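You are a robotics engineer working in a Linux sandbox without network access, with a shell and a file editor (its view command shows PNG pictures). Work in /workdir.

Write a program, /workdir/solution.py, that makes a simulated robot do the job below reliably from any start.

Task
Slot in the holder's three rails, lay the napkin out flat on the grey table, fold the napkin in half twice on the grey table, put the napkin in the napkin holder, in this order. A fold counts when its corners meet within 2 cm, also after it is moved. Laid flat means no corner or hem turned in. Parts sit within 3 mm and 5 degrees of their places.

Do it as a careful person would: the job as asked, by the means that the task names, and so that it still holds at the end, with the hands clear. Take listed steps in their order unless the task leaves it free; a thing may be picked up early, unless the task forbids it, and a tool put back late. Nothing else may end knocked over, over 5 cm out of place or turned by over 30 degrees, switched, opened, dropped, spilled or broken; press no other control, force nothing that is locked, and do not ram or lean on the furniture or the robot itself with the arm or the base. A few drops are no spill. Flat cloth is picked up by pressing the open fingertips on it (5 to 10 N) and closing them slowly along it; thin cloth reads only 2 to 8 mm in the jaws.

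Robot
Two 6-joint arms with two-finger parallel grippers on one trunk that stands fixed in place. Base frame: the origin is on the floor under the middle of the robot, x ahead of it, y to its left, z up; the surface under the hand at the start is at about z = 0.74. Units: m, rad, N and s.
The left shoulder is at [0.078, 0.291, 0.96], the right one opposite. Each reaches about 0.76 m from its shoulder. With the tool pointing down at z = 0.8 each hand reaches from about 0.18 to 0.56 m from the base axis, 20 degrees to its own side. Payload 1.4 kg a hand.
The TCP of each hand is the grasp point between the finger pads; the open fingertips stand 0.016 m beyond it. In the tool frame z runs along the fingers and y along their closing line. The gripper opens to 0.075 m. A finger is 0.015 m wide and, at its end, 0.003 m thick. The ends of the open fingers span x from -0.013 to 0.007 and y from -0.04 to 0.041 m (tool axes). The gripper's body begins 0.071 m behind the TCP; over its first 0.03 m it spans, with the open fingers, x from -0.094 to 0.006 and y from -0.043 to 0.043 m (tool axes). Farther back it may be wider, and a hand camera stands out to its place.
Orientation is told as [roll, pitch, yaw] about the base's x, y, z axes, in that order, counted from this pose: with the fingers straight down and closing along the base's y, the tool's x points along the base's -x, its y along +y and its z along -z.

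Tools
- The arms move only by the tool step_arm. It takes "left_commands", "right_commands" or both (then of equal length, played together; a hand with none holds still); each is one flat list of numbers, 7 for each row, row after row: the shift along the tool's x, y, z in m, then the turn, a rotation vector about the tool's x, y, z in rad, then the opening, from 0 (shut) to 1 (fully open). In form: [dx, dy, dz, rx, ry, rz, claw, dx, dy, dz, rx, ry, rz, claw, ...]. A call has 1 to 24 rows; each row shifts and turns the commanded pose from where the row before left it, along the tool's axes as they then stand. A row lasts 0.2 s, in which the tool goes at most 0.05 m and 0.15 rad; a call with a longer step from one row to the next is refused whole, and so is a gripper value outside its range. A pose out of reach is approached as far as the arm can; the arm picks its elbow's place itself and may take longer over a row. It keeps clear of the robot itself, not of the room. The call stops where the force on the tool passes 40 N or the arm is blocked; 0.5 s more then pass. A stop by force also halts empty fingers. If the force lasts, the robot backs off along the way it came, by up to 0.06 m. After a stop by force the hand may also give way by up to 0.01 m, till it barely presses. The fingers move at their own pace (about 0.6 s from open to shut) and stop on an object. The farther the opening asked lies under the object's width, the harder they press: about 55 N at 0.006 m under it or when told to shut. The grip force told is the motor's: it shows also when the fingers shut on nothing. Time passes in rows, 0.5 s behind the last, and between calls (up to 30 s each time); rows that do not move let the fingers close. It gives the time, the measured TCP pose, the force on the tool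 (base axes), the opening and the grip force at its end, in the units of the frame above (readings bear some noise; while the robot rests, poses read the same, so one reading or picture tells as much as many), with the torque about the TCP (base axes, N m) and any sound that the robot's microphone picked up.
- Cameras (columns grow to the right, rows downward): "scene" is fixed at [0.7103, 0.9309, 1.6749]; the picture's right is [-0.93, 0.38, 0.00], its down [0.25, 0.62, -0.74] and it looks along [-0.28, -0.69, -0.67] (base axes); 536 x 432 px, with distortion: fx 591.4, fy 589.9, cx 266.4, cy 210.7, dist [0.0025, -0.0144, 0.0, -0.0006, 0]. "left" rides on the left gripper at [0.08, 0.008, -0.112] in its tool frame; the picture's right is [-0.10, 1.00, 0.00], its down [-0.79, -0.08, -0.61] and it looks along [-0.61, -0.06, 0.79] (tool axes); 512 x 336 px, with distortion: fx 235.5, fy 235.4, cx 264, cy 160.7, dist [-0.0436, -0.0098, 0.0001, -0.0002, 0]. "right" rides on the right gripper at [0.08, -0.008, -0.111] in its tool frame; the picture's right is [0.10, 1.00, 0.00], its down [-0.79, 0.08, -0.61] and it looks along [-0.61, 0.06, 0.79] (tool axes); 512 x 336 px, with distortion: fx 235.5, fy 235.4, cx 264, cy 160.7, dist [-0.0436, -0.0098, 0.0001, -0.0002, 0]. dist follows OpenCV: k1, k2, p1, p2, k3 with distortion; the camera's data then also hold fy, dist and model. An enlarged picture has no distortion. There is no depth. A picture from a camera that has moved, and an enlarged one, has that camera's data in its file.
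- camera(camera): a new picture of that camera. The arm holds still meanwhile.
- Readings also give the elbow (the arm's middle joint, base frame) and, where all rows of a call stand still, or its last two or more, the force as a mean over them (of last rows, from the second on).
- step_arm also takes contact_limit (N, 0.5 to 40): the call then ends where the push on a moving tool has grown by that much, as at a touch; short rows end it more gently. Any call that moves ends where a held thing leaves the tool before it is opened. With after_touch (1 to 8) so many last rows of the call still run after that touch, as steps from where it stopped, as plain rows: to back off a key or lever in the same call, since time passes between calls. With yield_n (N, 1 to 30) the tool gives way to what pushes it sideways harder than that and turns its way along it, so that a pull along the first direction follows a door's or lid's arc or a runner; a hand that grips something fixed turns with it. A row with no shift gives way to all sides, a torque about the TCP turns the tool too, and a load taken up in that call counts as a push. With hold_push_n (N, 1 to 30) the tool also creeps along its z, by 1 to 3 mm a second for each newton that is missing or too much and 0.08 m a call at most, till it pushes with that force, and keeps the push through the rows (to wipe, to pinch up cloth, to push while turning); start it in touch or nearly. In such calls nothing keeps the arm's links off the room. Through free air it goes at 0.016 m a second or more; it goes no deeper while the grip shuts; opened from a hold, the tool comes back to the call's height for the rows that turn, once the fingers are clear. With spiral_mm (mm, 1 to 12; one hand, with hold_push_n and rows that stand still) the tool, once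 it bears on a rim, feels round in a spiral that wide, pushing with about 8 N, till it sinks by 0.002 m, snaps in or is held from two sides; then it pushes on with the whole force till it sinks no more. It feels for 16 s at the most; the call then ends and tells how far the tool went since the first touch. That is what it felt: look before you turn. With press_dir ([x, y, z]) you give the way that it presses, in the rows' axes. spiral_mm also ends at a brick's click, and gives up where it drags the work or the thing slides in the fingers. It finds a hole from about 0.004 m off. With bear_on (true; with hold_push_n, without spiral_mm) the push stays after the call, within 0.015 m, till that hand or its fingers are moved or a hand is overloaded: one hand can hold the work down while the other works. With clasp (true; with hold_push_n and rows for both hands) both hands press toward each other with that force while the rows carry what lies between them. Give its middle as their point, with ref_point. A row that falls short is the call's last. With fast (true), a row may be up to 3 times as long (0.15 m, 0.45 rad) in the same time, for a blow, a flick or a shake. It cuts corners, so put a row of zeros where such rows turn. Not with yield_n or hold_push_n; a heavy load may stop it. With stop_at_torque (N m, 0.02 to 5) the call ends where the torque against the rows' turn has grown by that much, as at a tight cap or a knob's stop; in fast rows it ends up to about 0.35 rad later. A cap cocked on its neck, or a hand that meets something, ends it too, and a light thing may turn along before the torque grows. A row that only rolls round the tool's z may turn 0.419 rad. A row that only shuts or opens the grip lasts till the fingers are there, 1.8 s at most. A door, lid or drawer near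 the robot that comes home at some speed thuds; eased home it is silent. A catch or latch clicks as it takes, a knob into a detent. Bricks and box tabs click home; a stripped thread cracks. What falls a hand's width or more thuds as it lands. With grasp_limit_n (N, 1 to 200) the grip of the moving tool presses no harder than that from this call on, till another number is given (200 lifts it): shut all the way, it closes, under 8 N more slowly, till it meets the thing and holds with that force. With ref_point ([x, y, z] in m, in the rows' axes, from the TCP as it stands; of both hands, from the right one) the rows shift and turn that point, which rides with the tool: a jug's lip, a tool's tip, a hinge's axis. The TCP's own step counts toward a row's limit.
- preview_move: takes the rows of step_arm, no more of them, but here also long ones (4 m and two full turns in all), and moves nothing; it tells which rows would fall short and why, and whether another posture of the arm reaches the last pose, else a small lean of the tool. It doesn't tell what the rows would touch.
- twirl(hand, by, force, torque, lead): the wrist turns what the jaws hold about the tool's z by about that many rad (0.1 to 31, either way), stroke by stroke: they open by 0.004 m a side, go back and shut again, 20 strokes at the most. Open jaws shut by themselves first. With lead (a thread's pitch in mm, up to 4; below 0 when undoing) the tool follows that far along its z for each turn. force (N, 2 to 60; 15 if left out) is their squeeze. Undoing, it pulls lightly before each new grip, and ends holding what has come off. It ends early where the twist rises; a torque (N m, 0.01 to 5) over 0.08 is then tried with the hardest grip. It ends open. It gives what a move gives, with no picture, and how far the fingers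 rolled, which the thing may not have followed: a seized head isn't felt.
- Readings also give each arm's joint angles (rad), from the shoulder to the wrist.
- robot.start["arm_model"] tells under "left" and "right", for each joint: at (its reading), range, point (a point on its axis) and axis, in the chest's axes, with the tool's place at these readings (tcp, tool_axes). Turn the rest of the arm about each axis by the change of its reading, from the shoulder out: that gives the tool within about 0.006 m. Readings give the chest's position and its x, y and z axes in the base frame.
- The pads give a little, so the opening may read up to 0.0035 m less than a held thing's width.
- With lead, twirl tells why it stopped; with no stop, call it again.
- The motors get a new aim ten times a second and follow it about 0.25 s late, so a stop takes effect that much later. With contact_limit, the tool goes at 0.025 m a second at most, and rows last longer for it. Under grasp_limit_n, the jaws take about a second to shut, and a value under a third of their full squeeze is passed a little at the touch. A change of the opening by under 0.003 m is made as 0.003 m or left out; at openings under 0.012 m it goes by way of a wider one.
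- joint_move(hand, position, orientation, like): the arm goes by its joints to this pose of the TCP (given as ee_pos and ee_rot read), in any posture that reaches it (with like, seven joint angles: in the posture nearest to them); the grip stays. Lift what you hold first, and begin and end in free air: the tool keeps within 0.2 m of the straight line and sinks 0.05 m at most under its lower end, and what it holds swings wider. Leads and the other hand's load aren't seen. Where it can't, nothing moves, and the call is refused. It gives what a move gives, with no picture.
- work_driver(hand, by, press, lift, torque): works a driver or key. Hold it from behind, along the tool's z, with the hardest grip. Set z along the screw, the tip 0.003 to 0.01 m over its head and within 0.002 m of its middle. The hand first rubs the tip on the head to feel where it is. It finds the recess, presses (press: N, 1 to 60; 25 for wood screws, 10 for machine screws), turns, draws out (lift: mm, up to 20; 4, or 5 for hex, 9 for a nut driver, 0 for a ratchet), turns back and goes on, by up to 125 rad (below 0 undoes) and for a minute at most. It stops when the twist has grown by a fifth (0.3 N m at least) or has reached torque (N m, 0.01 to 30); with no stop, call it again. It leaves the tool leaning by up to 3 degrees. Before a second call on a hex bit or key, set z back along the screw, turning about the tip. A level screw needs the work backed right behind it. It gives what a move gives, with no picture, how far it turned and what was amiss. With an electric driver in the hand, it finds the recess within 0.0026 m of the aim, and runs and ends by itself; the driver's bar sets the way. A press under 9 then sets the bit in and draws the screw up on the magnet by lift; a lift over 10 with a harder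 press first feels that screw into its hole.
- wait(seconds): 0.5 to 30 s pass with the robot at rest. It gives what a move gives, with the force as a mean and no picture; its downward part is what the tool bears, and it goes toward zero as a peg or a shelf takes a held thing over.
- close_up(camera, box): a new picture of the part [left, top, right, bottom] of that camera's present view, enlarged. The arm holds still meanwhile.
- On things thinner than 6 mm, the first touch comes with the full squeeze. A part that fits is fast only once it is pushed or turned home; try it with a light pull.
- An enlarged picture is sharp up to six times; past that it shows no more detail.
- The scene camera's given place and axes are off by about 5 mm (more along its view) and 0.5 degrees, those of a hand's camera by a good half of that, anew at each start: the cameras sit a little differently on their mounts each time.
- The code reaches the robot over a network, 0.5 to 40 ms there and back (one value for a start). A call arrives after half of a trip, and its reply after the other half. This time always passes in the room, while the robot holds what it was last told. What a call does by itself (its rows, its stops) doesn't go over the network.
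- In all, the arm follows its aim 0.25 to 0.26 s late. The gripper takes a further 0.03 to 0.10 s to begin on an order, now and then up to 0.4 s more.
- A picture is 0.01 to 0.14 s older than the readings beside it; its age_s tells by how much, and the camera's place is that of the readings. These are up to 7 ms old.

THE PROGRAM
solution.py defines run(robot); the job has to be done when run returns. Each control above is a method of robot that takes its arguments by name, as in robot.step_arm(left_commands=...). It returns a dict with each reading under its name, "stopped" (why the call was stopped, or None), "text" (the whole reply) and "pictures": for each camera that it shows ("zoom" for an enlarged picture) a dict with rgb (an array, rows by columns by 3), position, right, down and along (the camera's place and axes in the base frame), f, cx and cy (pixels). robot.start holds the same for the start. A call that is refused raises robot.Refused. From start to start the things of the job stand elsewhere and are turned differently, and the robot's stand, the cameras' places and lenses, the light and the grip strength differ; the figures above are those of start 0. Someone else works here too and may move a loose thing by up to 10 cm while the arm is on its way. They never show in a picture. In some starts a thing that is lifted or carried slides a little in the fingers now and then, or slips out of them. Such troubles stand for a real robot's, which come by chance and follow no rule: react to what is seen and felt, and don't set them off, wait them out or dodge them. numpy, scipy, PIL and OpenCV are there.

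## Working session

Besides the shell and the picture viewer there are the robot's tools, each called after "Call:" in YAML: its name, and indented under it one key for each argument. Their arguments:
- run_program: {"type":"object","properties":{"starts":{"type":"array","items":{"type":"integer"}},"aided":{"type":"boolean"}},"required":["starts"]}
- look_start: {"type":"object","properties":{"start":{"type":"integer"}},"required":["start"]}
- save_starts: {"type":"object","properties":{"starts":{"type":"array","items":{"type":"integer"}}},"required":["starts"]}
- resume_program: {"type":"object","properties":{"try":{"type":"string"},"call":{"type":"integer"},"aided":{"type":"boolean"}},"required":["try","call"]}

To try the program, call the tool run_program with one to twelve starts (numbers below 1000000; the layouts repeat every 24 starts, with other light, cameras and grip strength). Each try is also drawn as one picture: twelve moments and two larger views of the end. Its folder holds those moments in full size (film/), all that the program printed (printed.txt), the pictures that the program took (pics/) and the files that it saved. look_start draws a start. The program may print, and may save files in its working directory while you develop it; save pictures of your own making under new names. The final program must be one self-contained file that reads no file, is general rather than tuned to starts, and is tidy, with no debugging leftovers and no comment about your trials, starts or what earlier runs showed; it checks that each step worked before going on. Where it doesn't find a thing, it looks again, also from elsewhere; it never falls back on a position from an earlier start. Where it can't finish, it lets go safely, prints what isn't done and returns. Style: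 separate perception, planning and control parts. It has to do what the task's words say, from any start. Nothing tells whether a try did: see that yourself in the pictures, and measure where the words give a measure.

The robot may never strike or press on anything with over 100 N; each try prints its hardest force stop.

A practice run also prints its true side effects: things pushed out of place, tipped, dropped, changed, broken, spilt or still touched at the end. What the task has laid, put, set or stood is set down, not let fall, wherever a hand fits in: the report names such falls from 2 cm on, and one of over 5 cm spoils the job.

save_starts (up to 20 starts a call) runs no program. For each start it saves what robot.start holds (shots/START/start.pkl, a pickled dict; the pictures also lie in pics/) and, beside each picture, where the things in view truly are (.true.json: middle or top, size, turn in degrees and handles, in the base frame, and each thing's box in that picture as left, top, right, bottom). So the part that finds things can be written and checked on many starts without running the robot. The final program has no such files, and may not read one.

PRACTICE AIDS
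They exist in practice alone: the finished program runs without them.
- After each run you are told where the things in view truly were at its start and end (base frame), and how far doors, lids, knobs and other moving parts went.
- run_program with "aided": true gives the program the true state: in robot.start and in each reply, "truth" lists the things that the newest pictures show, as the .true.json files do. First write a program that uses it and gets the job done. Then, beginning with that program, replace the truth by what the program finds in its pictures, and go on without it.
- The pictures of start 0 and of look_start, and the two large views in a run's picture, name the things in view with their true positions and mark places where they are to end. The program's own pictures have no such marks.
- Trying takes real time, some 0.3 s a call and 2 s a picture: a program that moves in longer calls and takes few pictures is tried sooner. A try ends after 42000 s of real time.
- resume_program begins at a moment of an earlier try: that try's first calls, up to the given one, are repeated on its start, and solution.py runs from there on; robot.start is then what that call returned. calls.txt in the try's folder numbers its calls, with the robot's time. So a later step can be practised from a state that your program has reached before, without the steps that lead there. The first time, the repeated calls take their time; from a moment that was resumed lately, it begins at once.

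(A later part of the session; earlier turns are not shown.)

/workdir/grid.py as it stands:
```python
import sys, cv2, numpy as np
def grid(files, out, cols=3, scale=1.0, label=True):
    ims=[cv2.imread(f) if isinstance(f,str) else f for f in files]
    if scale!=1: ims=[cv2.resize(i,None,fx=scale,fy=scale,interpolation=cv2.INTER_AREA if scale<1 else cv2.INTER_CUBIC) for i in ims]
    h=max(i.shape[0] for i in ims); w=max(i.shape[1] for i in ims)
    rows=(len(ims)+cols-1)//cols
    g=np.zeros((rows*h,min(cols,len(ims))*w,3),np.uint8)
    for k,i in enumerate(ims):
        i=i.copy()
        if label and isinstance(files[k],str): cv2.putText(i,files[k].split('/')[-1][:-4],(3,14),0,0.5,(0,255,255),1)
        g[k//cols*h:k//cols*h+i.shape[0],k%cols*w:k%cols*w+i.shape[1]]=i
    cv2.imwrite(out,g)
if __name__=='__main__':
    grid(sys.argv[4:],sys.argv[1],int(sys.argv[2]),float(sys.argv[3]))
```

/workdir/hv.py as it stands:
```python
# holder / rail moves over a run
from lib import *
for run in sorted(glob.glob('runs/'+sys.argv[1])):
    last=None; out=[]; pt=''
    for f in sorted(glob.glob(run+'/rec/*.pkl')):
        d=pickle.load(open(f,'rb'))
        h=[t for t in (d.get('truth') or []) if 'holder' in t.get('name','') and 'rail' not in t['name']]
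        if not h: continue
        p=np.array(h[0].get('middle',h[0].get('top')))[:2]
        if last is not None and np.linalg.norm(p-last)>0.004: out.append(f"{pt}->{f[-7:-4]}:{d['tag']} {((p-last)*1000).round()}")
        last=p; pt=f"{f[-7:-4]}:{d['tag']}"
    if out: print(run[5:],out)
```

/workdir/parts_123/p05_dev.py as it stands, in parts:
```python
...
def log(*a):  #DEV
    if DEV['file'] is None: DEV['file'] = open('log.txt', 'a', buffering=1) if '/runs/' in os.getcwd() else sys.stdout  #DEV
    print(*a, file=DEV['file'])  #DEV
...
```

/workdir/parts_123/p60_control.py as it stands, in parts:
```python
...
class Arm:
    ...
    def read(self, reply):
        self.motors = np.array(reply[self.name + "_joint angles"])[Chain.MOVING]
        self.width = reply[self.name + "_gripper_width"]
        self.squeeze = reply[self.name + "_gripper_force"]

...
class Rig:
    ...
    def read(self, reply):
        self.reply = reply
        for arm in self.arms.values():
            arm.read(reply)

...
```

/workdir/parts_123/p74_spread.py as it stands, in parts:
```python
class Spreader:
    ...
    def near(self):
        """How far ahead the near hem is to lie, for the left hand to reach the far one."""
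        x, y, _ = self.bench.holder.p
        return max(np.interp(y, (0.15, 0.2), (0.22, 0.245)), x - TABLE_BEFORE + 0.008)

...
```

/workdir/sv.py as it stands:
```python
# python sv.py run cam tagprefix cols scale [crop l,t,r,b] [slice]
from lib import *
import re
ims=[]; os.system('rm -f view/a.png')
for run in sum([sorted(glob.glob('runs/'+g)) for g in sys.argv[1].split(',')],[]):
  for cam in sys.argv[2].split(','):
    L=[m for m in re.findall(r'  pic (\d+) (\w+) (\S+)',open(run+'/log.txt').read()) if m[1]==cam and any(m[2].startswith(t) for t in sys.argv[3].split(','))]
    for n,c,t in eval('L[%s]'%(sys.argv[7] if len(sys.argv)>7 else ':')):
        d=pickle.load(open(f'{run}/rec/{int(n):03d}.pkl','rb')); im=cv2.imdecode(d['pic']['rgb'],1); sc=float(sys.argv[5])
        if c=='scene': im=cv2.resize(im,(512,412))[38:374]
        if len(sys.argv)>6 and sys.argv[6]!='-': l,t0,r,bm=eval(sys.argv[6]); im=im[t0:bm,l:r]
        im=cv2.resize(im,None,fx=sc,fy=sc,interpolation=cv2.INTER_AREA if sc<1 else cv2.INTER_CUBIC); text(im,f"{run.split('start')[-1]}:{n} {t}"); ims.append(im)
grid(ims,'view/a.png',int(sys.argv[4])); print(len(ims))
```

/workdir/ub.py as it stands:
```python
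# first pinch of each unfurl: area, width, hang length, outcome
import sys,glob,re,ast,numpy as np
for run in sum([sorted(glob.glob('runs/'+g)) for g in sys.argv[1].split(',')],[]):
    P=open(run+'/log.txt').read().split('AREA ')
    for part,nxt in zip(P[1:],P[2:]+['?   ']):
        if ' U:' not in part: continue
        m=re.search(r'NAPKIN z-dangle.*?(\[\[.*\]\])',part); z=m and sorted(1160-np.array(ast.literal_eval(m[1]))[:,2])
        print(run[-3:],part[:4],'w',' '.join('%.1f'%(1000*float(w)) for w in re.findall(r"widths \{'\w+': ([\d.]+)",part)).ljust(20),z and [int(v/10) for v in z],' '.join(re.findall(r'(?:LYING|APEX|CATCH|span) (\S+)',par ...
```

```bash
cd /workdir && grep -n "pic .* z-tow\|pic .* z-laid\|pic .* z-inside" runs/123_start263/log.txt runs/123_start241/log.txt runs/*_start165/log.txt | sed 's/runs\///' | tr '\n' ';'; cat pv.py; python hv.py '123_*' | tail
```

```text
123_start263/log.txt:535:  pic 71 scene z-laid;123_start263/log.txt:714:  pic 106 scene z-tow;123_start263/log.txt:718:  pic 107 scene z-laid;123_start263/log.txt:722:  pic 108 left z-laid;123_start263/log.txt:743:  pic 115 scene z-inside;123_start263/log.txt:1018:  pic 147 scene z-laid;123_start263/log.txt:1197:  pic 182 scene z-tow;123_start263/log.txt:1200:  pic 183 scene z-laid;123_start263/log.txt:1204:  pic 184 left z-laid;123_start263/log.txt:1219:  pic 190 scene z-inside;123_start241/log.txt:1045:  pic 137 scene z-laid;123_start241/log.txt:1742:  pic 232 scene z-laid;123_start241/log.txt:1979:  pic 279 scene z-tow;123_start241/log.txt:1984:  pic 280 scene z-laid;123_start241/log.txt:1988:  pic 281 left z-laid;123_start241/log.txt:2005:  pic 287 scene z-inside;112_start165/log.txt:437:  pic 66 scene z-laid;112_start165/log.txt:639:  pic 101 scene z-tow;112_start165/log.txt:643: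  pic 102 scene z-laid;112_start165/log.txt:660:  pic 108 left z-inside;112_start165/log.txt:664:  pic 109 scene z-inside;from lib import *
ims=[]
for a in sys.argv[2:]:
    run,ns=a.split(':')
    for n in ns.split(','):
        d=pickle.load(open(glob.glob(f'runs/{run}*/rec/{int(n):03d}.pkl')[0],'rb')); im=cv2.imdecode(d['pic']['rgb'],1)
        im=cv2.resize(im,(512,336),interpolation=cv2.INTER_CUBIC); text(im,f'{run} {n} {d["cam"]} {d["tag"]}'); ims.append(im)
grid(ims,'view/a.png',int(sys.argv[1]))
```

```bash
cd /workdir && python pv.py 3 123_start263:106,107,108,182,183,184 123_start241:279,280,281
```

```text
(no output)
```

View /workdir/view/a.png

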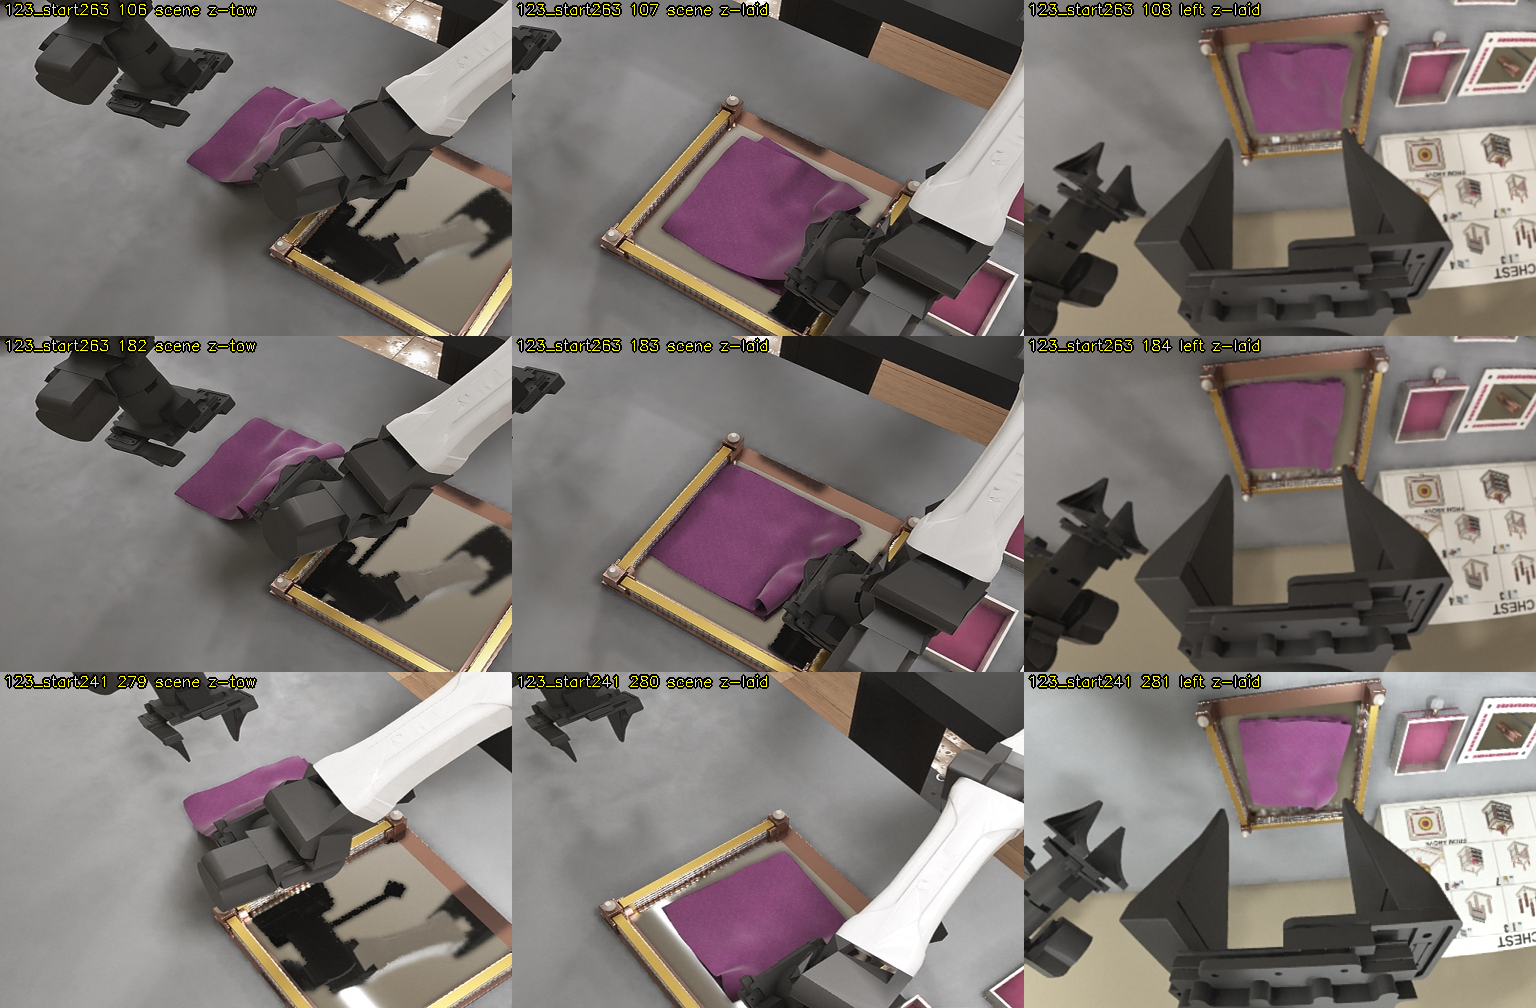

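```bash
cd /workdir && cat expc.py; cat exp.py; cat parts/p05*; grep -n "CHECKPOINT\|scooped\|NAPKIN z-\|HEM under" runs/123_start263/log.txt | tail -22; sed -n 700,716p runs/123_start263/log.txt | cut -c1-200
```

```text
def scoop_axes(psi,th,side): return tool_axes(psi+side*np.pi/2,th*direction(psi))
def low_pose(low,axes,opening):
    up=axes[:,1]*np.sign(axes[2,1]); return tip_pose(low+(opening/2+0.003)*up,axes)
def guarded(f):
    def run(robot):
        try: f(robot)
        except KeyboardInterrupt: log('watchdog')
        except Exception:
            import traceback; log('ERROR',traceback.format_exc())
    return run
import glob
def from_half(robot,run='104',which=0):
    f=sorted(glob.glob(f'/workdir/runs/{run}_start{start_number()}/ck_half_*.pkl'),key=lambda s:int(s.split('_')[-1][:-4]))[which]
    b,extra=restore(Bench,robot,f); DEV['limit']=700; DEV['judge']=lambda *a:True
    F=Folder(b); place=half_place(b.holder); c=F.crease=object.__new__(CreasePoses); left=b.rig.left
    c.end=place@flat_pose([0.0,-HALF_SIDE/2,0.0],np.pi/2)
    hs=[(c.end@Pose([c.BITE-.003,0,.012],rot([0,-t,0]))).inverse()@left.goal for t in np.arange(-4,12)*.1]
    c.holds={left:min(hs,key=lambda h:abs(h.R[2,1]))}
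    return b,F,Sheet(place,HALVED)
def from_quarter(robot,f):
    b,extra=restore(Bench,robot,'/workdir/runs/'+f); DEV['limit']=700; DEV['judge']=lambda *a:True
    return b,Folder(b),Sheet(Pose(*extra['frame']),QUARTERED)
def crease_shot(rig,crease,tag):
    DEV['tag']='w-'+tag; v=rig.look('left'); DEV['tag']='c-'+tag; rig.zoom(rig.left.tip*[1,1,0]+[0,0,TABLE_Z+.01],.05,'left',v); zoom(rig,'z-'+tag,crease@[.03,-.02,.01],.09)
    log('HEM',tag,rig.left.width,(crease.inverse() @ np.array([*corners_true(), rig.left.tip, rig.right.tip]) * 1000).round().astype(int).tolist())
@guarded
def run(robot):
    robot=Counted(robot); DEV['limit']=2000; DEV['truth']=robot.start.get('truth'); DEV['noput']=1
    b=Bench(robot); b.find_holder(); S=Spreader(b); F=Folder(b); misses=0
    for attempt in range(6):
        sheet=F.halve(S.lay_flat(F.open_corners or ([np.zeros(3)] if start_number()%2 else []),anew=misses==2))
        misses = 0 if sheet else misses % 2 + 1
        log('FOLD1', bool(sheet)); sheet and checkpoint(b, f'half_{DEV["calls"]}')
        sheet = sheet and F.quarter(sheet)
        if not misses: log('FOLD2', bool(sheet)); checkpoint(b, f'quarter_{DEV["calls"]}', frame=sheet and (sheet.frame.p, sheet.frame.R), corners=F.open_corners)
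        if sheet: log('PUT', bool(F.put_in_holder(sheet)))
        F.hands.put_down()
import sys, os, time, pickle  #DEV
np.set_printoptions(precision=4, suppress=True, linewidth=190)  #DEV
DEV = dict(pics=[], t0=time.time(), file=None, truth=None, tag='')  #DEV
def log(*a):  #DEV
    if DEV['file'] is None: DEV['file'] = open('log.txt', 'a', buffering=1) if '/runs/' in os.getcwd() else sys.stdout  #DEV
    print(*a, file=DEV['file'])  #DEV
def record(rig, camera, picture, reply, view):  #DEV
    watch()  #DEV
    DEV['truth'] = reply.get('truth', DEV['truth']); n = len(DEV['pics']); DEV['pics'].append(n)  #DEV
    os.makedirs('rec', exist_ok=True)  #DEV
    pic = dict(picture); pic['rgb'] = cv2.imencode('.png', picture['rgb'][..., ::-1])[1]  #DEV
    pickle.dump(dict(pic=pic, cam=camera, tag=DEV['tag'], grey=rig.grey[camera], truth=reply.get('truth'), fingers=np.packbits(view.hidden), cal=(view.pose.p, view.pose.R), tools={h: (a.pose.p, a.pose.R) for h, a in rig.arms.items()}, qs={h: a.q for h, a in rig.arms.items()}, lead={h: a.lead for h, a in rig.arms.items()}, lag={h: a.aim_q - a.q for h, a in rig.arms.items()}, r={k: v for k, v in rig.reply.items() if k not in ('pictures', 'text', 'truth')}), open(f'rec/{n:03d}.pkl', 'wb'))  #DEV
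    log(f'  pic {n} {camera} {DEV["tag"]}')  #DEV
def trace(rig, chunks):  #DEV
    watch()  #DEV
    for l in rig.reply['text'].splitlines():  #DEV
        if not l.startswith(('left_', 'right_', 'time_s', 'chest', 'left joints allow', 'right joints allow', 'truth', 'stops so far')): log('    TEXT', l[:300])  #DEV
    for a, c in chunks.items(): log(f"    t={rig.reply['time_s']:.1f} real={time.time()-DEV['t0']:.0f} {a.name[0]} n={len(c)} tip={(a.tip*1000).round(1)} miss={(a.miss*1000).round(1)} rot={np.degrees(rotvec(a.goal.R@a.pose.R.T)).round(1)} lag={((a.aim_q-a.q)*1000).round(0)} F={rig.reply[a.name+'_wrist_force']} w={a.width} gf={a.squeeze} {rig.reply['stopped'] or ''}")  #DEV
def truth(name): return [t for t in DEV['truth'] if t['name'] == name]  #DEV
def start_number(): return int(os.getcwd().split('start')[-1].split('_')[0])  #DEV
DEV['limit'] = 1500  #DEV
def watch():  #DEV
    if '/runs/' in os.getcwd() and time.time() - DEV['t0'] > DEV['limit']: raise KeyboardInterrupt('watchdog')  #DEV
class Counted:  #DEV
    def __init__(s, robot, n=0): s.r = robot; s.start = robot.start; s.Refused = robot.Refused; DEV['calls'] = n  #DEV
    def __getattr__(s, k):  #DEV
        def f(**kw): r = getattr(s.r, k)(**kw); DEV['calls'] += 1; return r  #DEV
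        return f  #DEV
def checkpoint(b, name, **extra):  #DEV
    c = b.calibration; d = dict(start=b.rig.robot.start, calls=DEV['calls'], state=c.state, spread=c.spread, reply={k: v for k, v in b.rig.reply.items() if k != 'pictures'}, slotted=[(p.p, p.R) for p in b.slotted], extra=extra, arms={h: {k: getattr(a, k) for k in ('aim_q', 'goal_q', 'lead', 'push', 'opening', 'motors')} for h, a in b.rig.arms.items()})  #DEV
    pickle.dump(d, open(f'ck_{name}.pkl', 'wb')); log('CHECKPOINT', name, 'call', DEV['calls'])  #DEV
def restore(cls, robot, file):  #DEV
    DEV['t0'] = time.time(); d = pickle.load(open(file, 'rb')); r = Counted(robot, d['calls']); r.start = d['start']; b = cls(r)  #DEV
    b.calibration = c = Calibration(b.arms, Pose()); c.state, c.spread = d['state'], d['spread']; b.rig.read(d['reply']); b.slotted = [Pose(*p) for p in d['slotted']]  #DEV
    for h, a in b.rig.arms.items():  #DEV
        a.__dict__.update(d['arms'][h]); a.calibrate(c.state[c.part[a]][:6], c.state[c.part[a]][6:])  #DEV
    return b, d['extra']  #DEV
def napkin_truth(tag=''):  #DEV
    for t in (truth('napkin') if DEV['truth'] else [])[:1]:  #DEV
        oc = np.array(t['own_corners']); log('NAPKIN', tag, 'open', t['lies_open'], 'top', t['top_z'], (oc * 1000).round().astype(int).tolist(), 'sides', (np.linalg.norm(oc - np.roll(oc, 1, 0), axis=1) * 1000).round())  #DEV
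def rail_truth(rail, holder):  #DEV
    if not DEV['truth']: return  #DEV
    H = [t for t in truth('napkin holder') if 'centre' in t]; R = truth('rhinestone rail')  #DEV
    if not H or not R: return log('    truth: none')  #DEV
    H = flat_pose(at_height(H[0]['centre'], TABLE_Z), np.radians(H[0]['yaw'] + 90)); mine = holder.inverse() @ rail  #DEV
    t = min(R, key=lambda t: norm(H.inverse() @ t['centre'] - mine.p))  #DEV
    log('    truth: rail', ((H.inverse() @ t['centre']) * 1000).round(), 'yaw', t['yaw'], 'tilt', t['tilt'], t['foot_top_z'], 'believed', (mine.p * 1000).round(1), round(np.degrees(mine.yaw), 1), 'holder', H.p[:2], round(np.degrees(H.yaw)))  #DEV
def rails_truth():  #DEV
    H = [t for t in truth('napkin holder') if 'centre' in t] if DEV['truth'] else []  #DEV
    if not H: return None  #DEV
    H = flat_pose(at_height(H[0]['centre'], TABLE_Z), np.radians(H[0]['yaw'] + 90))  #DEV
    return [((H.inverse() @ t['centre']) * 1000).round().astype(int).tolist() + [t['tilt']] for t in truth('rhinestone rail')]  #DEV
def zoom(rig, tag, point, reach=.2): DEV['tag'] = tag; rig.zoom(np.array(point), reach); napkin_truth(tag)  #DEV
def corners_true(): t = truth('napkin') if DEV['truth'] else []; return np.array(t[0]['own_corners']) if t else None  #DEV
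def fold_truth(tag):  #DEV
    c = corners_true()  #DEV
    if c is not None: log(tag, 'xy gaps', np.sort(np.linalg.norm(c[:, None, :2] - c[None, :, :2], axis=-1)[np.triu_indices(4, 1)] * 1000).round())  #DEV
def peep(rig, tag, arms):  #DEV
    if DEV.get('peep') or not arms: DEV['tag'] = tag; [rig.look(c) for c in [a.name for a in arms] or ['scene']]  #DEV
def corner_ids(grips):  #DEV
    c = corners_true(); d = [np.linalg.norm((c - g.corner.point)[:, :2], axis=1) for g in grips] if c is not None else []  #DEV
    return ''.join(str(e.argmin()) if e.min() < .03 else 'abcd'[e.argmin()] if e.min() < .07 else '-' for e in d)  #DEV
def hold_hem(grips): return all(grip.at_corner and abs(wrap(tool_yaw(grip.pose) - heading(grip.hem), np.pi)) < 0.4 for grip in grips)  #DEV
def hem_shot(rig, frames, tag):  #DEV
    f = frames[rig.left]; zoom(rig, 'z-' + tag, f @ [.1, -.08, .03], .16); DEV['tag'] = tag  #DEV
    if corners_true() is not None: log('HEM', tag, rig.left.width, rig.right.width, (f.inverse() @ np.array([*corners_true(), rig.left.tip, rig.right.tip]) * 1000).round().astype(int).tolist())  #DEV
947:NAPKIN z-comb open 0.97 top 0.754 [[228, -334, 741], [559, -333, 741], [562, -11, 741], [244, -9, 754]] sides [326. 331. 322. 318.]
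956:CHECKPOINT flat_562 call 562
1010:NAPKIN z-pinched open 0.87 top 0.771 [[255, -337, 741], [549, -330, 741], [545, -1, 741], [262, -6, 754]] sides [331. 294. 329. 283.]
1019:NAPKIN z-laid open 0.48 top 0.769 [[681, -187, 741], [679, -181, 741], [394, -17, 741], [394, -20, 741]] sides [332.   6. 329.   3.]
1023:CHECKPOINT half_597 call 597
1030:NAPKIN z-before open 0.48 top 0.79 [[670, -189, 741], [668, -183, 741], [377, -21, 741], [377, -25, 741]] sides [336.   6. 333.   4.]
1053:NAPKIN z-ready open 0.48 top 0.809 [[658, -189, 741], [656, -183, 741], [370, -15, 741], [369, -20, 741]] sides [335.   6. 332.   5.]
1059:NAPKIN z-at open 0.48 top 0.788 [[658, -189, 741], [656, -184, 741], [404, -15, 757], [398, -21, 752]] sides [310.   5. 304.  10.]
1065:NAPKIN z-aside open 0.48 top 0.788 [[658, -189, 741], [656, -184, 741], [397, -14, 769], [387, -23, 760]] sides [318.   5. 311.  16.]
1070:NAPKIN z-at0.32 open 0.09 top 1.108 [[317, -5, 774], [321, -7, 774], [292, 8, 1105], [277, 0, 1101]] sides [329.   4. 333.  17.]
1082:NAPKIN z-at0.12 open 0.24 top 0.89 [[452, -72, 742], [461, -76, 741], [507, -56, 886], [495, -64, 880]] sides [145.  10. 153.  16.]
1090:NAPKIN z-at0.065 open 0.24 top 0.828 [[453, -74, 743], [462, -76, 741], [505, -89, 825], [496, -98, 816]] sides [88.  9. 95. 16.]
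1098:NAPKIN z-at0.012 open 0.26 top 0.77 [[453, -73, 742], [462, -76, 741], [452, -71, 766], [443, -84, 755]] sides [20. 10. 27. 19.]
1102:NAPKIN z-land open 0.26 top 0.769 [[453, -74, 742], [462, -76, 741], [453, -72, 764], [444, -85, 754]] sides [19.  9. 25. 19.]
1108:NAPKIN z-left open 0.26 top 0.769 [[453, -73, 741], [462, -75, 741], [443, -68, 741], [441, -72, 741]] sides [12.  9. 20.  4.]
1121:CHECKPOINT quarter_658 call 658
1191:NAPKIN z-under open 0.25 top 0.773 [[415, -245, 741], [413, -235, 741], [415, -255, 741], [418, -256, 741]] sides [11. 10. 20.  3.]
1192:HEM under 0.0406 0.0582 [[121, -77, 1], [111, -78, 1], [131, -78, 1], [132, -75, 1], [-2, -29, 23], [40, 25, 3]]
1194:  scooped 0.0032
1198:NAPKIN z-tow open 0.21 top 0.824 [[398, -147, 741], [398, -137, 741], [399, -164, 741], [402, -165, 741]] sides [18. 10. 27.  3.]
1201:NAPKIN z-laid open 0.25 top 0.785 [[393, 76, 750], [393, 83, 749], [397, 52, 749], [399, 50, 749]] sides [27.  7. 31.  3.]
1220:NAPKIN z-inside open 0.27 top 0.772 [[393, 76, 750], [393, 83, 749], [397, 52, 749], [399, 50, 749]] sides [27.  7. 31.  3.]
    t=593.9 real=1162 r n=7 tip=[ 513.9 -195.8  740.4] miss=[-0.4  1.1  1.6] rot=[ 0.2 -0.  -0.3] lag=[ -9.  58.  15.  10.  22. -11.] F=[-5.9, -1.0, 8.3] w=0.0605 gf=0.1 
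  pressed right [ 0.3 -1.1 -1.6] tilt 0.1
    t=595.7 real=1168 l n=4 tip=[ 516.4 -111.2  755.1] miss=[ 2.7 -1.1 -0.1] rot=[-0.1 -1.   0.4] lag=[11. 49.  7.  3. 38.  1.] F=[-8.9, 7.1, 7.7] w=0.0387 gf=0.1 
    t=598.3 real=1180 r n=8 tip=[ 508.3 -157.3  740.6] miss=[-2.1 10.9 -0.2] rot=[2.2 0.4 0.6] lag=[ 18.  27.  16. -19. -10.  18.] F=[-1.1, -1.9, 4.5] w=0.0576 gf=0.6 
    t=601.5 real=1192 l n=11 tip=[ 451.9 -121.7  762.2] miss=[ 3.  -0.6  6.8] rot=[-0.8 -0.8  0.1] lag=[  7. -38.  19. -29.  11.  20.] F=[6.2, -3.4, -4.1] w=0.039 gf=0.0 
    t=601.5 real=1192 r n=11 tip=[ 509.4 -158.9  741.6] miss=[-1.1  1.6 -1. ] rot=[0.1 0.1 0.2] lag=[-7.  8. 22. 14. 22. 16.] F=[5.4, 1.8, 3.9] w=0.0605 gf=0.2 
  pic 104 left under
  pic 105 scene z-under
NAPKIN z-under open 0.25 top 0.773 [[420, -248, 743], [421, -250, 741], [417, -248, 741], [414, -239, 741]] sides [11.  3.  4.  9.]
HEM under 0.039 0.0605 [[119, -79, 3], [121, -78, 1], [119, -82, 1], [109, -83, 1], [-1, -28, 22], [45, 23, 2]]
    t=604.4 real=1207 l n=9 tip=[ 479.5 -107.6  755.8] miss=[-1.5 -0.8 -2.1] rot=[0.1 0.7 0.1] lag=[ -8.  25.  13. -13. -15. -10.] F=[-0.3, -0.5, 1.9] w=0.0029 gf=11.5 
  scooped 0.0029
    t=606.7 real=1215 r n=6 tip=[ 512.2 -175.2  817.2] miss=[-0.6  1.7  2. ] rot=[ 0.3  0.1 -0.1] lag=[ -9. -29. -16.  18.   4. -15.] F=[1.0, 0.3, -2.1] w=0.0608 gf=0.2 
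    t=608.6 real=1224 l n=7 tip=[475.9 -45.  812.5] miss=[-0.1  0.7  3. ] rot=[ 0.1  0.3 -0. ] lag=[-11. -30. -21.  31.  14. -20.] F=[0.5, -0.1, -3.6] w=0.0029 gf=11.7 
  pic 106 scene z-tow
NAPKIN z-tow open 0.19 top 0.833 [[399, -144, 742], [399, -144, 741], [393, -137, 741], [392, -128, 741]] sides [17.  1.  9.  9.]
    t=613.3 real=1251 l n=21 tip=[479.3 206.3 767.9] miss=[-4.   1.1 -4.8] rot=[0.4 1.  0.1] lag=[-10.  29.   3. -13.  22. -16.] F=[-1.9, -1.3, 2.4] w=0.0029 gf=11.5 
```

```bash
cd /workdir && grep -H "NAPKIN z-inside" runs/11[2-9]_*/log.txt runs/12*/log.txt | awk '{printf "%s %s %s| ", substr($1,15,3), $4, $6} END {print ""}'; python sv.py '112_start165,123_start263,123_start249,123_start257,122_start236' left w-holder-low 3 1.6 130,10,450,200
```

```text
154 0.25 0.765| 156 0.25 0.779| 160 0.27 0.77| 161 0.27 0.767| 162 0.26 0.768| 162 0.26 0.761| 164 0.27 0.769| 165 0.27 0.767| 170 0.26 0.762| 172 0.27 0.763| 173 0.25 0.769| 174 0.28 0.771| 175 0.25 0.764| 177 0.26 0.761| 224 0.26 0.763| 230 0.26 0.762| 232 0.26 0.789| 234 0.26 0.775| 236 0.26 0.762| 238 0.31 0.785| 241 0.24 0.782| 243 0.26 0.767| 245 0.28 0.77| 249 0.27 0.767| 251 0.25 0.775| 257 0.24 0.775| 263 0.26 0.775| 263 0.27 0.772| 
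6
```

View /workdir/view/a.png

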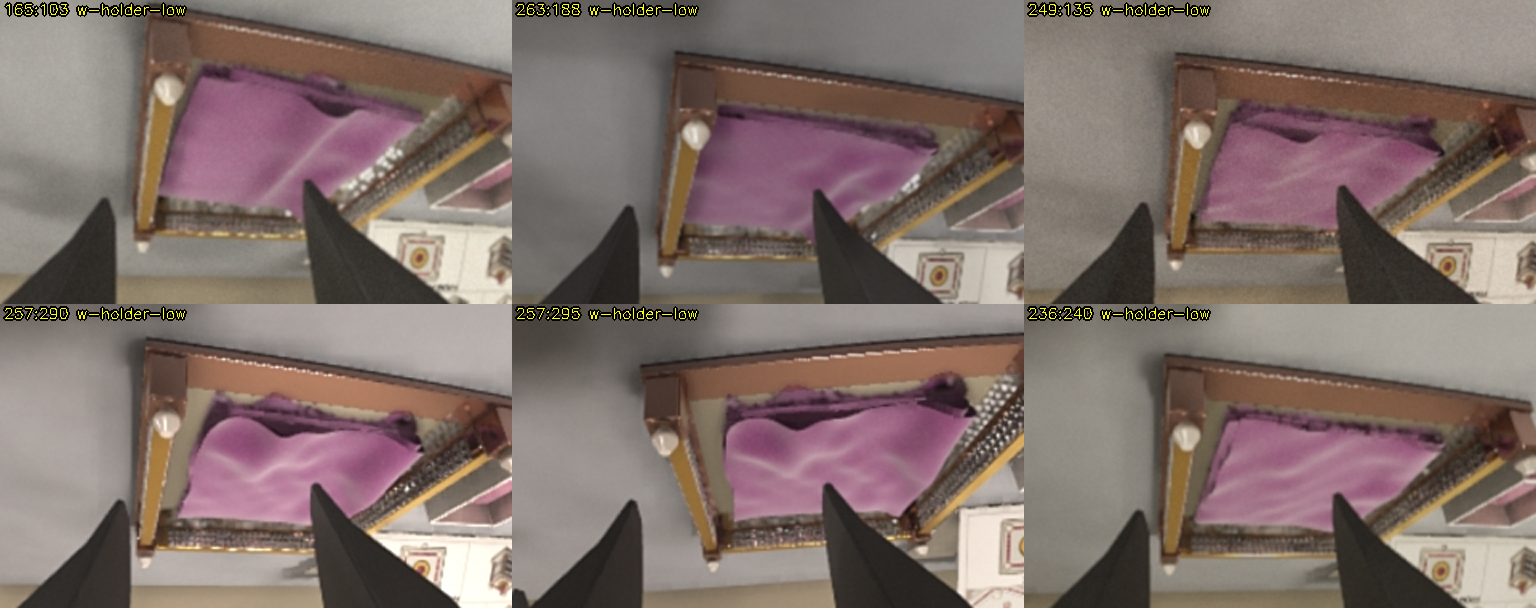

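```bash
cd /workdir && cat > f6.py <<'E'
# bottom-half length (crease to true L3/L4) on the table and final offset
from lib import *
import re,ast,io,contextlib
class R: start=None; Refused=Exception
def g(l): return np.array(ast.literal_eval(re.search(r'(\[\[.*\]\])',l)[1]))
for run in sum([sorted(glob.glob('runs/'+x)) for x in sys.argv[1].split(',')],[]):
    for part in open(run+'/log.txt').read().split('FOLD1 True')[1:]:
        H={};N={};S=[];tops=[]
        for l in part.splitlines():
            if l.startswith('HEM '): H.setdefault(l.split()[1],g(l)); H['last'+l.split()[1]]=g(l)
            if l.startswith('NAPKIN '): N[l.split()[1]]=g(l); top=float(l.split()[5]); last=g(l)
            if l.startswith('SHEET'):
                m=re.match(r'SHEET \[(.*?)\] (\S+) \[(.*?)\]',l); S.append((np.array(m[1].split(),float),float(m[2]),np.array(m[3].split(),float),top,last))
            if l.startswith(('PUT','DONE')): break
        if 'z-inside' not in N or 'at0.065' not in H: continue
        b=H['before'][:4]; o=np.argsort(b[:,0]); near,far=o[:2],o[2:]
        z=(H['aside'][near,2]+H['at'][near,2]-H['at0.065'][near,2]-H['land'][near,2]-H['left'][near,2]); L1,L2=near[np.argsort(z)]
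        L3=[i for i in far if (i-L2)%2==1][0]; L4=[i for i in far if i!=L3][0]
        off=lambda v:(v[L3]+v[L4]-v[L1]-v[L2])/2
        print(run[-3:],'%5.1f'%off(H['lastleft'][:,0]),' '.join('%3d/%2d/%3d'%(s[2][0],s[3]*1000-740,-off(s[4][:,:2]@[np.cos(s[1]),np.sin(s[1])])) for s in S[:6]),'| under %5.1f tow %5.1f in %5.1f'%(-off(H['lastunder'][:,0]),off(N['z-tow'][:,1]),off(N['z-inside'][:,1])))
E
python f6.py '11[0-9]_*,12[0-3]_*'
```

```text
146  -1.0 165/15/ -1 160/15/ -1 158/15/  0 158/15/  0 158/15/  0 158/15/  0 | under  -1.0 tow   0.0 in  -1.0
148   1.0 164/19/  0 159/19/  0 156/18/  0 163/32/ -5 | under  -0.0 tow  -1.5 in  -4.5
153  -4.0 165/13/ -4 166/13/ -4 165/14/ -4 162/25/  0 | under  -4.0 tow  -2.5 in  -1.5
155   2.0 160/23/  1 170/22/  2 172/23/  2 171/35/ -3 | under   4.5 tow   6.5 in   3.0
154   7.0 166/23/  9 164/23/ 12 164/20/ 13 167/25/ 15 | under  14.0 tow  16.5 in   8.5
156 -16.0 162/25/-17 164/24/-12 164/24/-12 166/39/  3 | under -12.0 tow -11.0 in  -7.5
160 -12.0 168/25/-13 167/26/-12 167/27/-11 168/28/-12 172/30/-21 | under -13.0 tow -16.0 in -18.0
161 -15.5 171/33/-14 163/31/-10 163/29/ -9 165/27/  1 | under  -9.5 tow  -3.0 in  -1.0
162  -2.5 165/22/ -1 172/22/ -2 173/22/  0 173/28/  5 | under   1.0 tow   5.5 in   2.5
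162  -1.0 168/17/  0 167/15/ -1 166/13/  0 166/21/  0 | under  -1.0 tow  -1.0 in  -1.0
164  -7.0 171/23/ -6 170/24/ -5 169/24/ -4 171/29/  1 | under  -4.0 tow   2.0 in  -2.5
165   6.0 165/24/  6 161/19/  3 162/21/  7 162/21/  7 169/27/  9 | under   8.5 tow  12.0 in  20.5
170  -7.5 169/15/ -7 171/14/ -5 171/14/ -4 170/13/ -3 170/13/ -4 168/22/ -3 | under  -3.5 tow  -1.5 in  -3.5
172   2.5 176/17/  2 167/17/  2 171/17/  2 170/23/  0 | under   2.5 tow   1.5 in  -0.5
173 -12.0 167/21/-12 162/22/ -8 164/23/ -5 166/29/  1 | under  -5.5 tow   2.0 in   1.5
174 -16.5 173/19/-15 155/20/-12 154/19/-10 154/19/-10 170/31/-11 | under -12.5 tow -13.5 in -12.5
175   2.0 174/15/  2 160/17/  5 159/17/  5 160/17/  6 160/17/  6 169/24/  1 | under   5.5 tow   4.0 in   1.5
177 -10.0 166/15/-10 170/14/ -9 168/15/ -8 168/16/ -8 166/21/ -4 | under  -8.0 tow  -4.5 in  -5.0
224   1.0 165/15/  0 162/16/  1 160/16/  1 160/16/  2 166/16/  2 170/23/ -1 | under   3.0 tow   1.5 in  -1.5
230   0.5 167/18/  0 171/14/  1 172/13/  2 172/12/  2 164/12/  2 168/22/  0 | under   2.0 tow   3.0 in   1.0
232   2.0 164/16/  2 166/16/  2 165/16/ -1 166/16/  0 160/16/  0 164/49/-101 | under  -5.0 tow   2.0 in -101.0
234   2.0 159/22/  1 156/21/ -1 157/21/  0 161/21/  0 169/35/ -1 | under   0.5 tow  -1.0 in  -1.5
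236  -3.0 168/19/ -3 168/17/ -2 167/16/  0 163/16/  0 169/22/  0 | under  -0.5 tow   0.5 in  -0.5
238 -47.0 169/38/-46 175/36/-41 174/41/-39 174/43/-37 170/43/-37 172/45/-29 | under -32.0 tow -26.5 in -29.0
241   8.0 162/34/  8 160/23/  8 159/28/ 10 161/28/  9 156/32/ 10 160/32/ 10 | under  10.0 tow  10.5 in   2.0
243   8.5 166/18/  8 168/17/  7 171/17/  7 166/17/  7 169/27/ -5 167/27/ -4 | under   7.5 tow   3.0 in  -5.0
245  -9.0 171/30/ -9 175/30/ -7 175/32/ -5 174/35/ -6 166/35/ -6 173/30/ -8 | under  -6.5 tow  -1.5 in  -8.5
249  -1.5 164/22/  0 162/22/  0 160/22/  0 160/22/  0 165/27/  4 | under   0.5 tow   7.0 in   4.5
251  16.5 160/18/ 16 159/18/ 15 158/18/ 16 164/18/ 16 169/35/  5 | under  16.0 tow  14.5 in   6.0
257   9.0 163/19/  9 164/18/  9 168/19/ 10 158/19/ 10 165/22/  9 158/22/  9 | under   9.0 tow  11.0 in   2.0
263   5.5 160/20/  5 158/21/  5 158/21/  5 161/21/  5 165/35/ 23 164/35/ 23 | under   6.0 tow  11.5 in  24.0
263  16.0 166/20/ 16 168/19/ 15 169/19/ 15 164/19/ 15 170/32/ 28 | under  15.5 tow  22.5 in  28.5
```

```bash
cd /workdir && cat uv.py | head -30; grep -n "TEXT" runs/123_start247/log.txt | cut -c1-220 | awk -F: '{k=$2 $3; c[k]++; if (c[k]<3) print}' | head -20; python ub.py '123_*' | tail -60 | cut -c1-170
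```

```text
# python uv.py globs [slice]: one row per unfurl: glance-left, hang1, glance-right, hang2, trail
from lib import *
import re
ims=[]; os.system('rm -f view/a.png'); rows=[]
for run in sum([sorted(glob.glob('runs/'+g)) for g in sys.argv[1].split(',')],[]):
    T=open(run+'/log.txt').read()
    for part in T.split('z-dangle\n')[1:]:
        part=part.split('AREA')[0]+' '+(part.split('AREA')+['?    '])[1][:5]
        L=re.findall(r'  pic (\d+) (\w+) (\S+)',part)
        pick=[m for m in L if m[2] in('glance-left','z-hang','glance-right')][:4]+[m for m in L if m[2]=='z-check'][:1]
        row=[]
        for n,c,t in pick:
            d=pickle.load(open(f'{run}/rec/{int(n):03d}.pkl','rb')); im=cv2.imdecode(d['pic']['rgb'],1)
            if c!='scene': im=im[:290,60:450]
            im=cv2.resize(im,(250,186),interpolation=cv2.INTER_AREA); text(im,f"{run.split('start')[-1]}:{n} {t}"+(' '+part[-5:] if t=='z-check' else '')); row.append(im)
        if row: rows.append(row+[row[0]*0]*(5-len(row))); print(run[5:],re.findall(r'(?:LYING|APEX|CATCH|HANG span) \S+',part),part[-5:])
k=sys.argv[2] if len(sys.argv)>2 else ':'; rows=[rows[i] for i in eval(k)] if k[0]=='[' else eval('rows[%s]'%k)
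grid(sum(rows,[]),'view/a.png',5)
359:    TEXT right hand out of reach, approached as far as the arm can: row 3 (row 3: the arm would meet the other arm; short by 0.016 m and 0.105 rad)
441:    TEXT stopped in row 5 (right hand): the held thing left the tool; the commanded pose is now the measured one
619:    TEXT right hand out of reach, approached as far as the arm can: row 2 (row 2: the arm would meet the other arm; short by 0.004 m and 0.017 rad)
1243:    TEXT right hand out of reach, approached as far as the arm can: row 3 (row 3: the arm would meet the other arm; short by 0.011 m and 0.087 rad)
241 0.32 w 1.7 2.2 2.0          [2, 17, 27, 32] 0 0.338 01 0.275 0.031 -> 0.81
241 0.26 w 3.4 2.8 1.4          [0, 0, 0, 24] 3 0.251 -> 0.27
241 0.27 w 1.7 0.0              [2, 18, 18, 33] 1 -> 0.45
241 0.45 w 0.0 2.2              [1, 7, 21, 22] none -> 0.30
241 0.30 w 1.7 1.1              [8, 18, 18, 20] 3 0.245 3 -> 0.37
241 0.37 w 2.2 1.4 1.7          [4, 20, 26, 33] 3 0.367 30 0.292 0.028 -> 0.80
243 0.36 w 2.0 3.0 2.0          [3, 20, 28, 36] a 0.308 01 0.217 0.020 -> 0.61
245 0.29 w 1.8 2.7 2.0          [9, 17, 30, 32] 0 0.283 01 0.239 0.014 -> 0.60
247 0.34 w 2.2 0.0              [10, 13, 28, 29] 1 -> 0.44
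247 0.44 w 1.9 2.4 2.4          [4, 22, 29, 36] 0 0.307 01 0.273 0.000 -> 0.31
247 0.31 w 2.9 2.0 2.0          [4, 18, 25, 34] 2 0.300 2 -> 0.29
247 0.29 w 8.3 8.3 2.0 2.6      [3, 22, 25, 37] 2 0.383 23 0.281 0.000 -> 0.36
247 0.36 w 0.0 2.0 2.7 1.5      [4, 14, 18, 36] c 0.375 2b 0.283 0.020 -> 0.77
247 0.27 w 2.2 2.2 2.0          [3, 20, 26, 37] 2 0.346 21 0.255 0.006 -> 0.49
247 0.49 w 1.9 2.6 2.0          [-2, 19, 27, 35] 2 0.318 21 0.258 0.007 -> 0.43
247 0.43 w 1.7 1.7 1.9          [0, 20, 24, 35] 2 0.361 21 0.298 0.012 -> 0.63
247 0.27 w 3.4                  None  -> ?   
249 0.35 w 1.9 1.9 1.9          [7, 19, 28, 33] 1 0.281 10 0.308 0.007 -> 0.47
249 0.47 w 1.9 1.9 1.9          [4, 6, 27, 28] 1 0.329 12 0.243 0.022 -> 0.70
250 0.30 w 1.9 1.9              [2, 25, 26, 38] 1 0.299 1 -> 0.25
250 0.25 w 1.6                  [10, 13, 14, 16] none -> 0.23
250 0.23 w 2.7 1.9 2.2          [7, 7, 24, 26] - 0.280 2 -> 0.22
250 0.22 w 2.7 9.5              [5, 9, 12, 18] c 0.198 2 -> 0.24
250 0.24 w 2.4 3.0              [5, 6, 15, 17] none -> 0.23
250 0.23 w 1.9 11.1 2.2         [5, 20, 27, 35] a 0.287 13 0.273 0.000 -> 0.27
250 0.27 w 2.4 1.9 0.0 0.0 7.3 8.6 [-1, 5, 24, 24] 2 0.273 23 0.263 0.022 -> 0.78
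251 0.26 w 2.6 2.2 1.5 1.9      [1, 14, 26, 32] 1 0.338 10 0.301 0.031 -> 0.86
251 0.25 w 0.0 0.0 1.9 2.2 1.9  [4, 21, 25, 36] 0 0.313 01 0.269 0.006 -> 0.36
251 0.36 w 0.0 0.0 1.9 2.6 2.2  [5, 22, 27, 35] 0 0.304 01 0.278 0.007 -> 0.39
251 0.39 w 1.9 2.2 1.9          [6, 16, 28, 34] 0 0.333 03 0.262 0.012 -> 0.75
253 0.30 w 2.2 2.2 2.2          [0, 17, 28, 32] 0 0.325 01 0.221 0.021 -> 0.70
253 0.33 w 2.2                  [0, 2, 20, 20] none -> 0.29
253 0.29 w 4.3 2.2 1.4          [3, 26, 27, 37] 3 0.321 -> 0.44
253 0.44 w 1.8 4.3 1.8          [8, 16, 30, 35] 1 0.280 12 0.292 0.006 -> 0.35
253 0.35 w 1.8 2.9 1.8          [2, 16, 21, 24] b 0.193 0b 0.180 0.000 -> 0.22
253 0.22 w 1.8 8.3 1.8          [8, 12, 28, 29] 3 0.289 32 0.283 0.017 -> 0.60
253 0.38 w 1.8 3.2 2.2          [1, 20, 27, 37] a 0.267 01 0.191 0.001 -> 0.22
253 0.22 w 2.2 2.5 1.8          [2, 8, 23, 28] 0 0.239 03 0.203 0.016 -> 0.54
255 0.28 w 1.8 2.3 1.8          [3, 19, 27, 35] 0 0.300 0- 0.219 0.008 -> 0.39
255 0.39 w 1.8 1.8 1.8          [5, 9, 28, 31] 0 0.299 01 0.271 0.015 -> 0.69
255 0.25 w 0.0 0.0 1.8 1.8 1.8  [2, 20, 26, 35] d 0.343 32 0.255 0.031 -> 0.78
255 0.51 w 1.8 2.1 1.8          [5, 18, 28, 34] 3 0.284 32 0.201 0.011 -> 0.54
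257 0.33 w 1.7 2.0 1.7          [5, 21, 28, 35] 0 0.307 01 0.172 0.033 -> 0.64
257 0.38 w 1.4 3.4 1.7          [10, 18, 31, 35] 0 0.309 03 0.193 0.017 -> 0.54
257 0.54 w 1.7 2.0 2.0          [4, 16, 26, 35] 0 0.255 1d 0.260 0.000 -> 0.30
257 0.30 w 2.2 2.5 2.5          [8, 9, 12, 27] 0 0.288 01 0.258 0.020 -> 0.72
257 0.26 w 1.7 2.5 2.0          [2, 20, 29, 36] 0 0.302 01 0.261 0.018 -> 0.70
257 0.30 w 2.0                  [2, 4, 18, 21] a -> ?   
259 0.31 w 1.8 1.8 1.8          [6, 18, 28, 33] a 0.317 01 0.235 0.022 -> 0.76
259 0.24 w 1.8 1.9 1.5          [1, 19, 28, 36] 0 0.251 01 0.301 0.000 -> 0.24
259 0.24 w 4.5 1.8              [10, 14, 24, 27] none -> 0.27
259 0.27 w 0.0 0.0 1.5 2.7 1.5  [10, 15, 28, 31] 3 0.242 31 0.300 0.000 -> 0.24
259 0.24 w 2.1 1.5              [-1, 3, 18, 27] 1 0.287 1 -> 0.30
259 0.30 w 1.6 0.0 0.0 2.9 2.2  [6, 17, 20, 27] b 0.177 13 0.170 0.000 -> 0.28
259 0.28 w 2.9 1.8 3.3 3.4      [4, 21, 27, 35] a 0.299 03 0.183 0.000 -> 0.23
259 0.23 w 1.9 3.3 1.9          [12, 13, 18, 29] 0 0.260 03 0.180 0.009 -> 0.38
259 0.38 w 1.3 2.1 2.1          [1, 23, 24, 37] 0 0.332 0d 0.218 0.004 -> 0.34
259 0.34 w 1.6                  [6, 21, 22, 24] - -> ?   
263 0.29 w 2.2 0.0 0.0 2.2 1.9  [10, 13, 28, 31] 1 0.319 12 0.278 0.018 -> 0.74
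263 0.22 w 2.2 1.9 1.9          [2, 8, 30, 32] 0 0.296 30 0.272 0.027 -> 0.77
```

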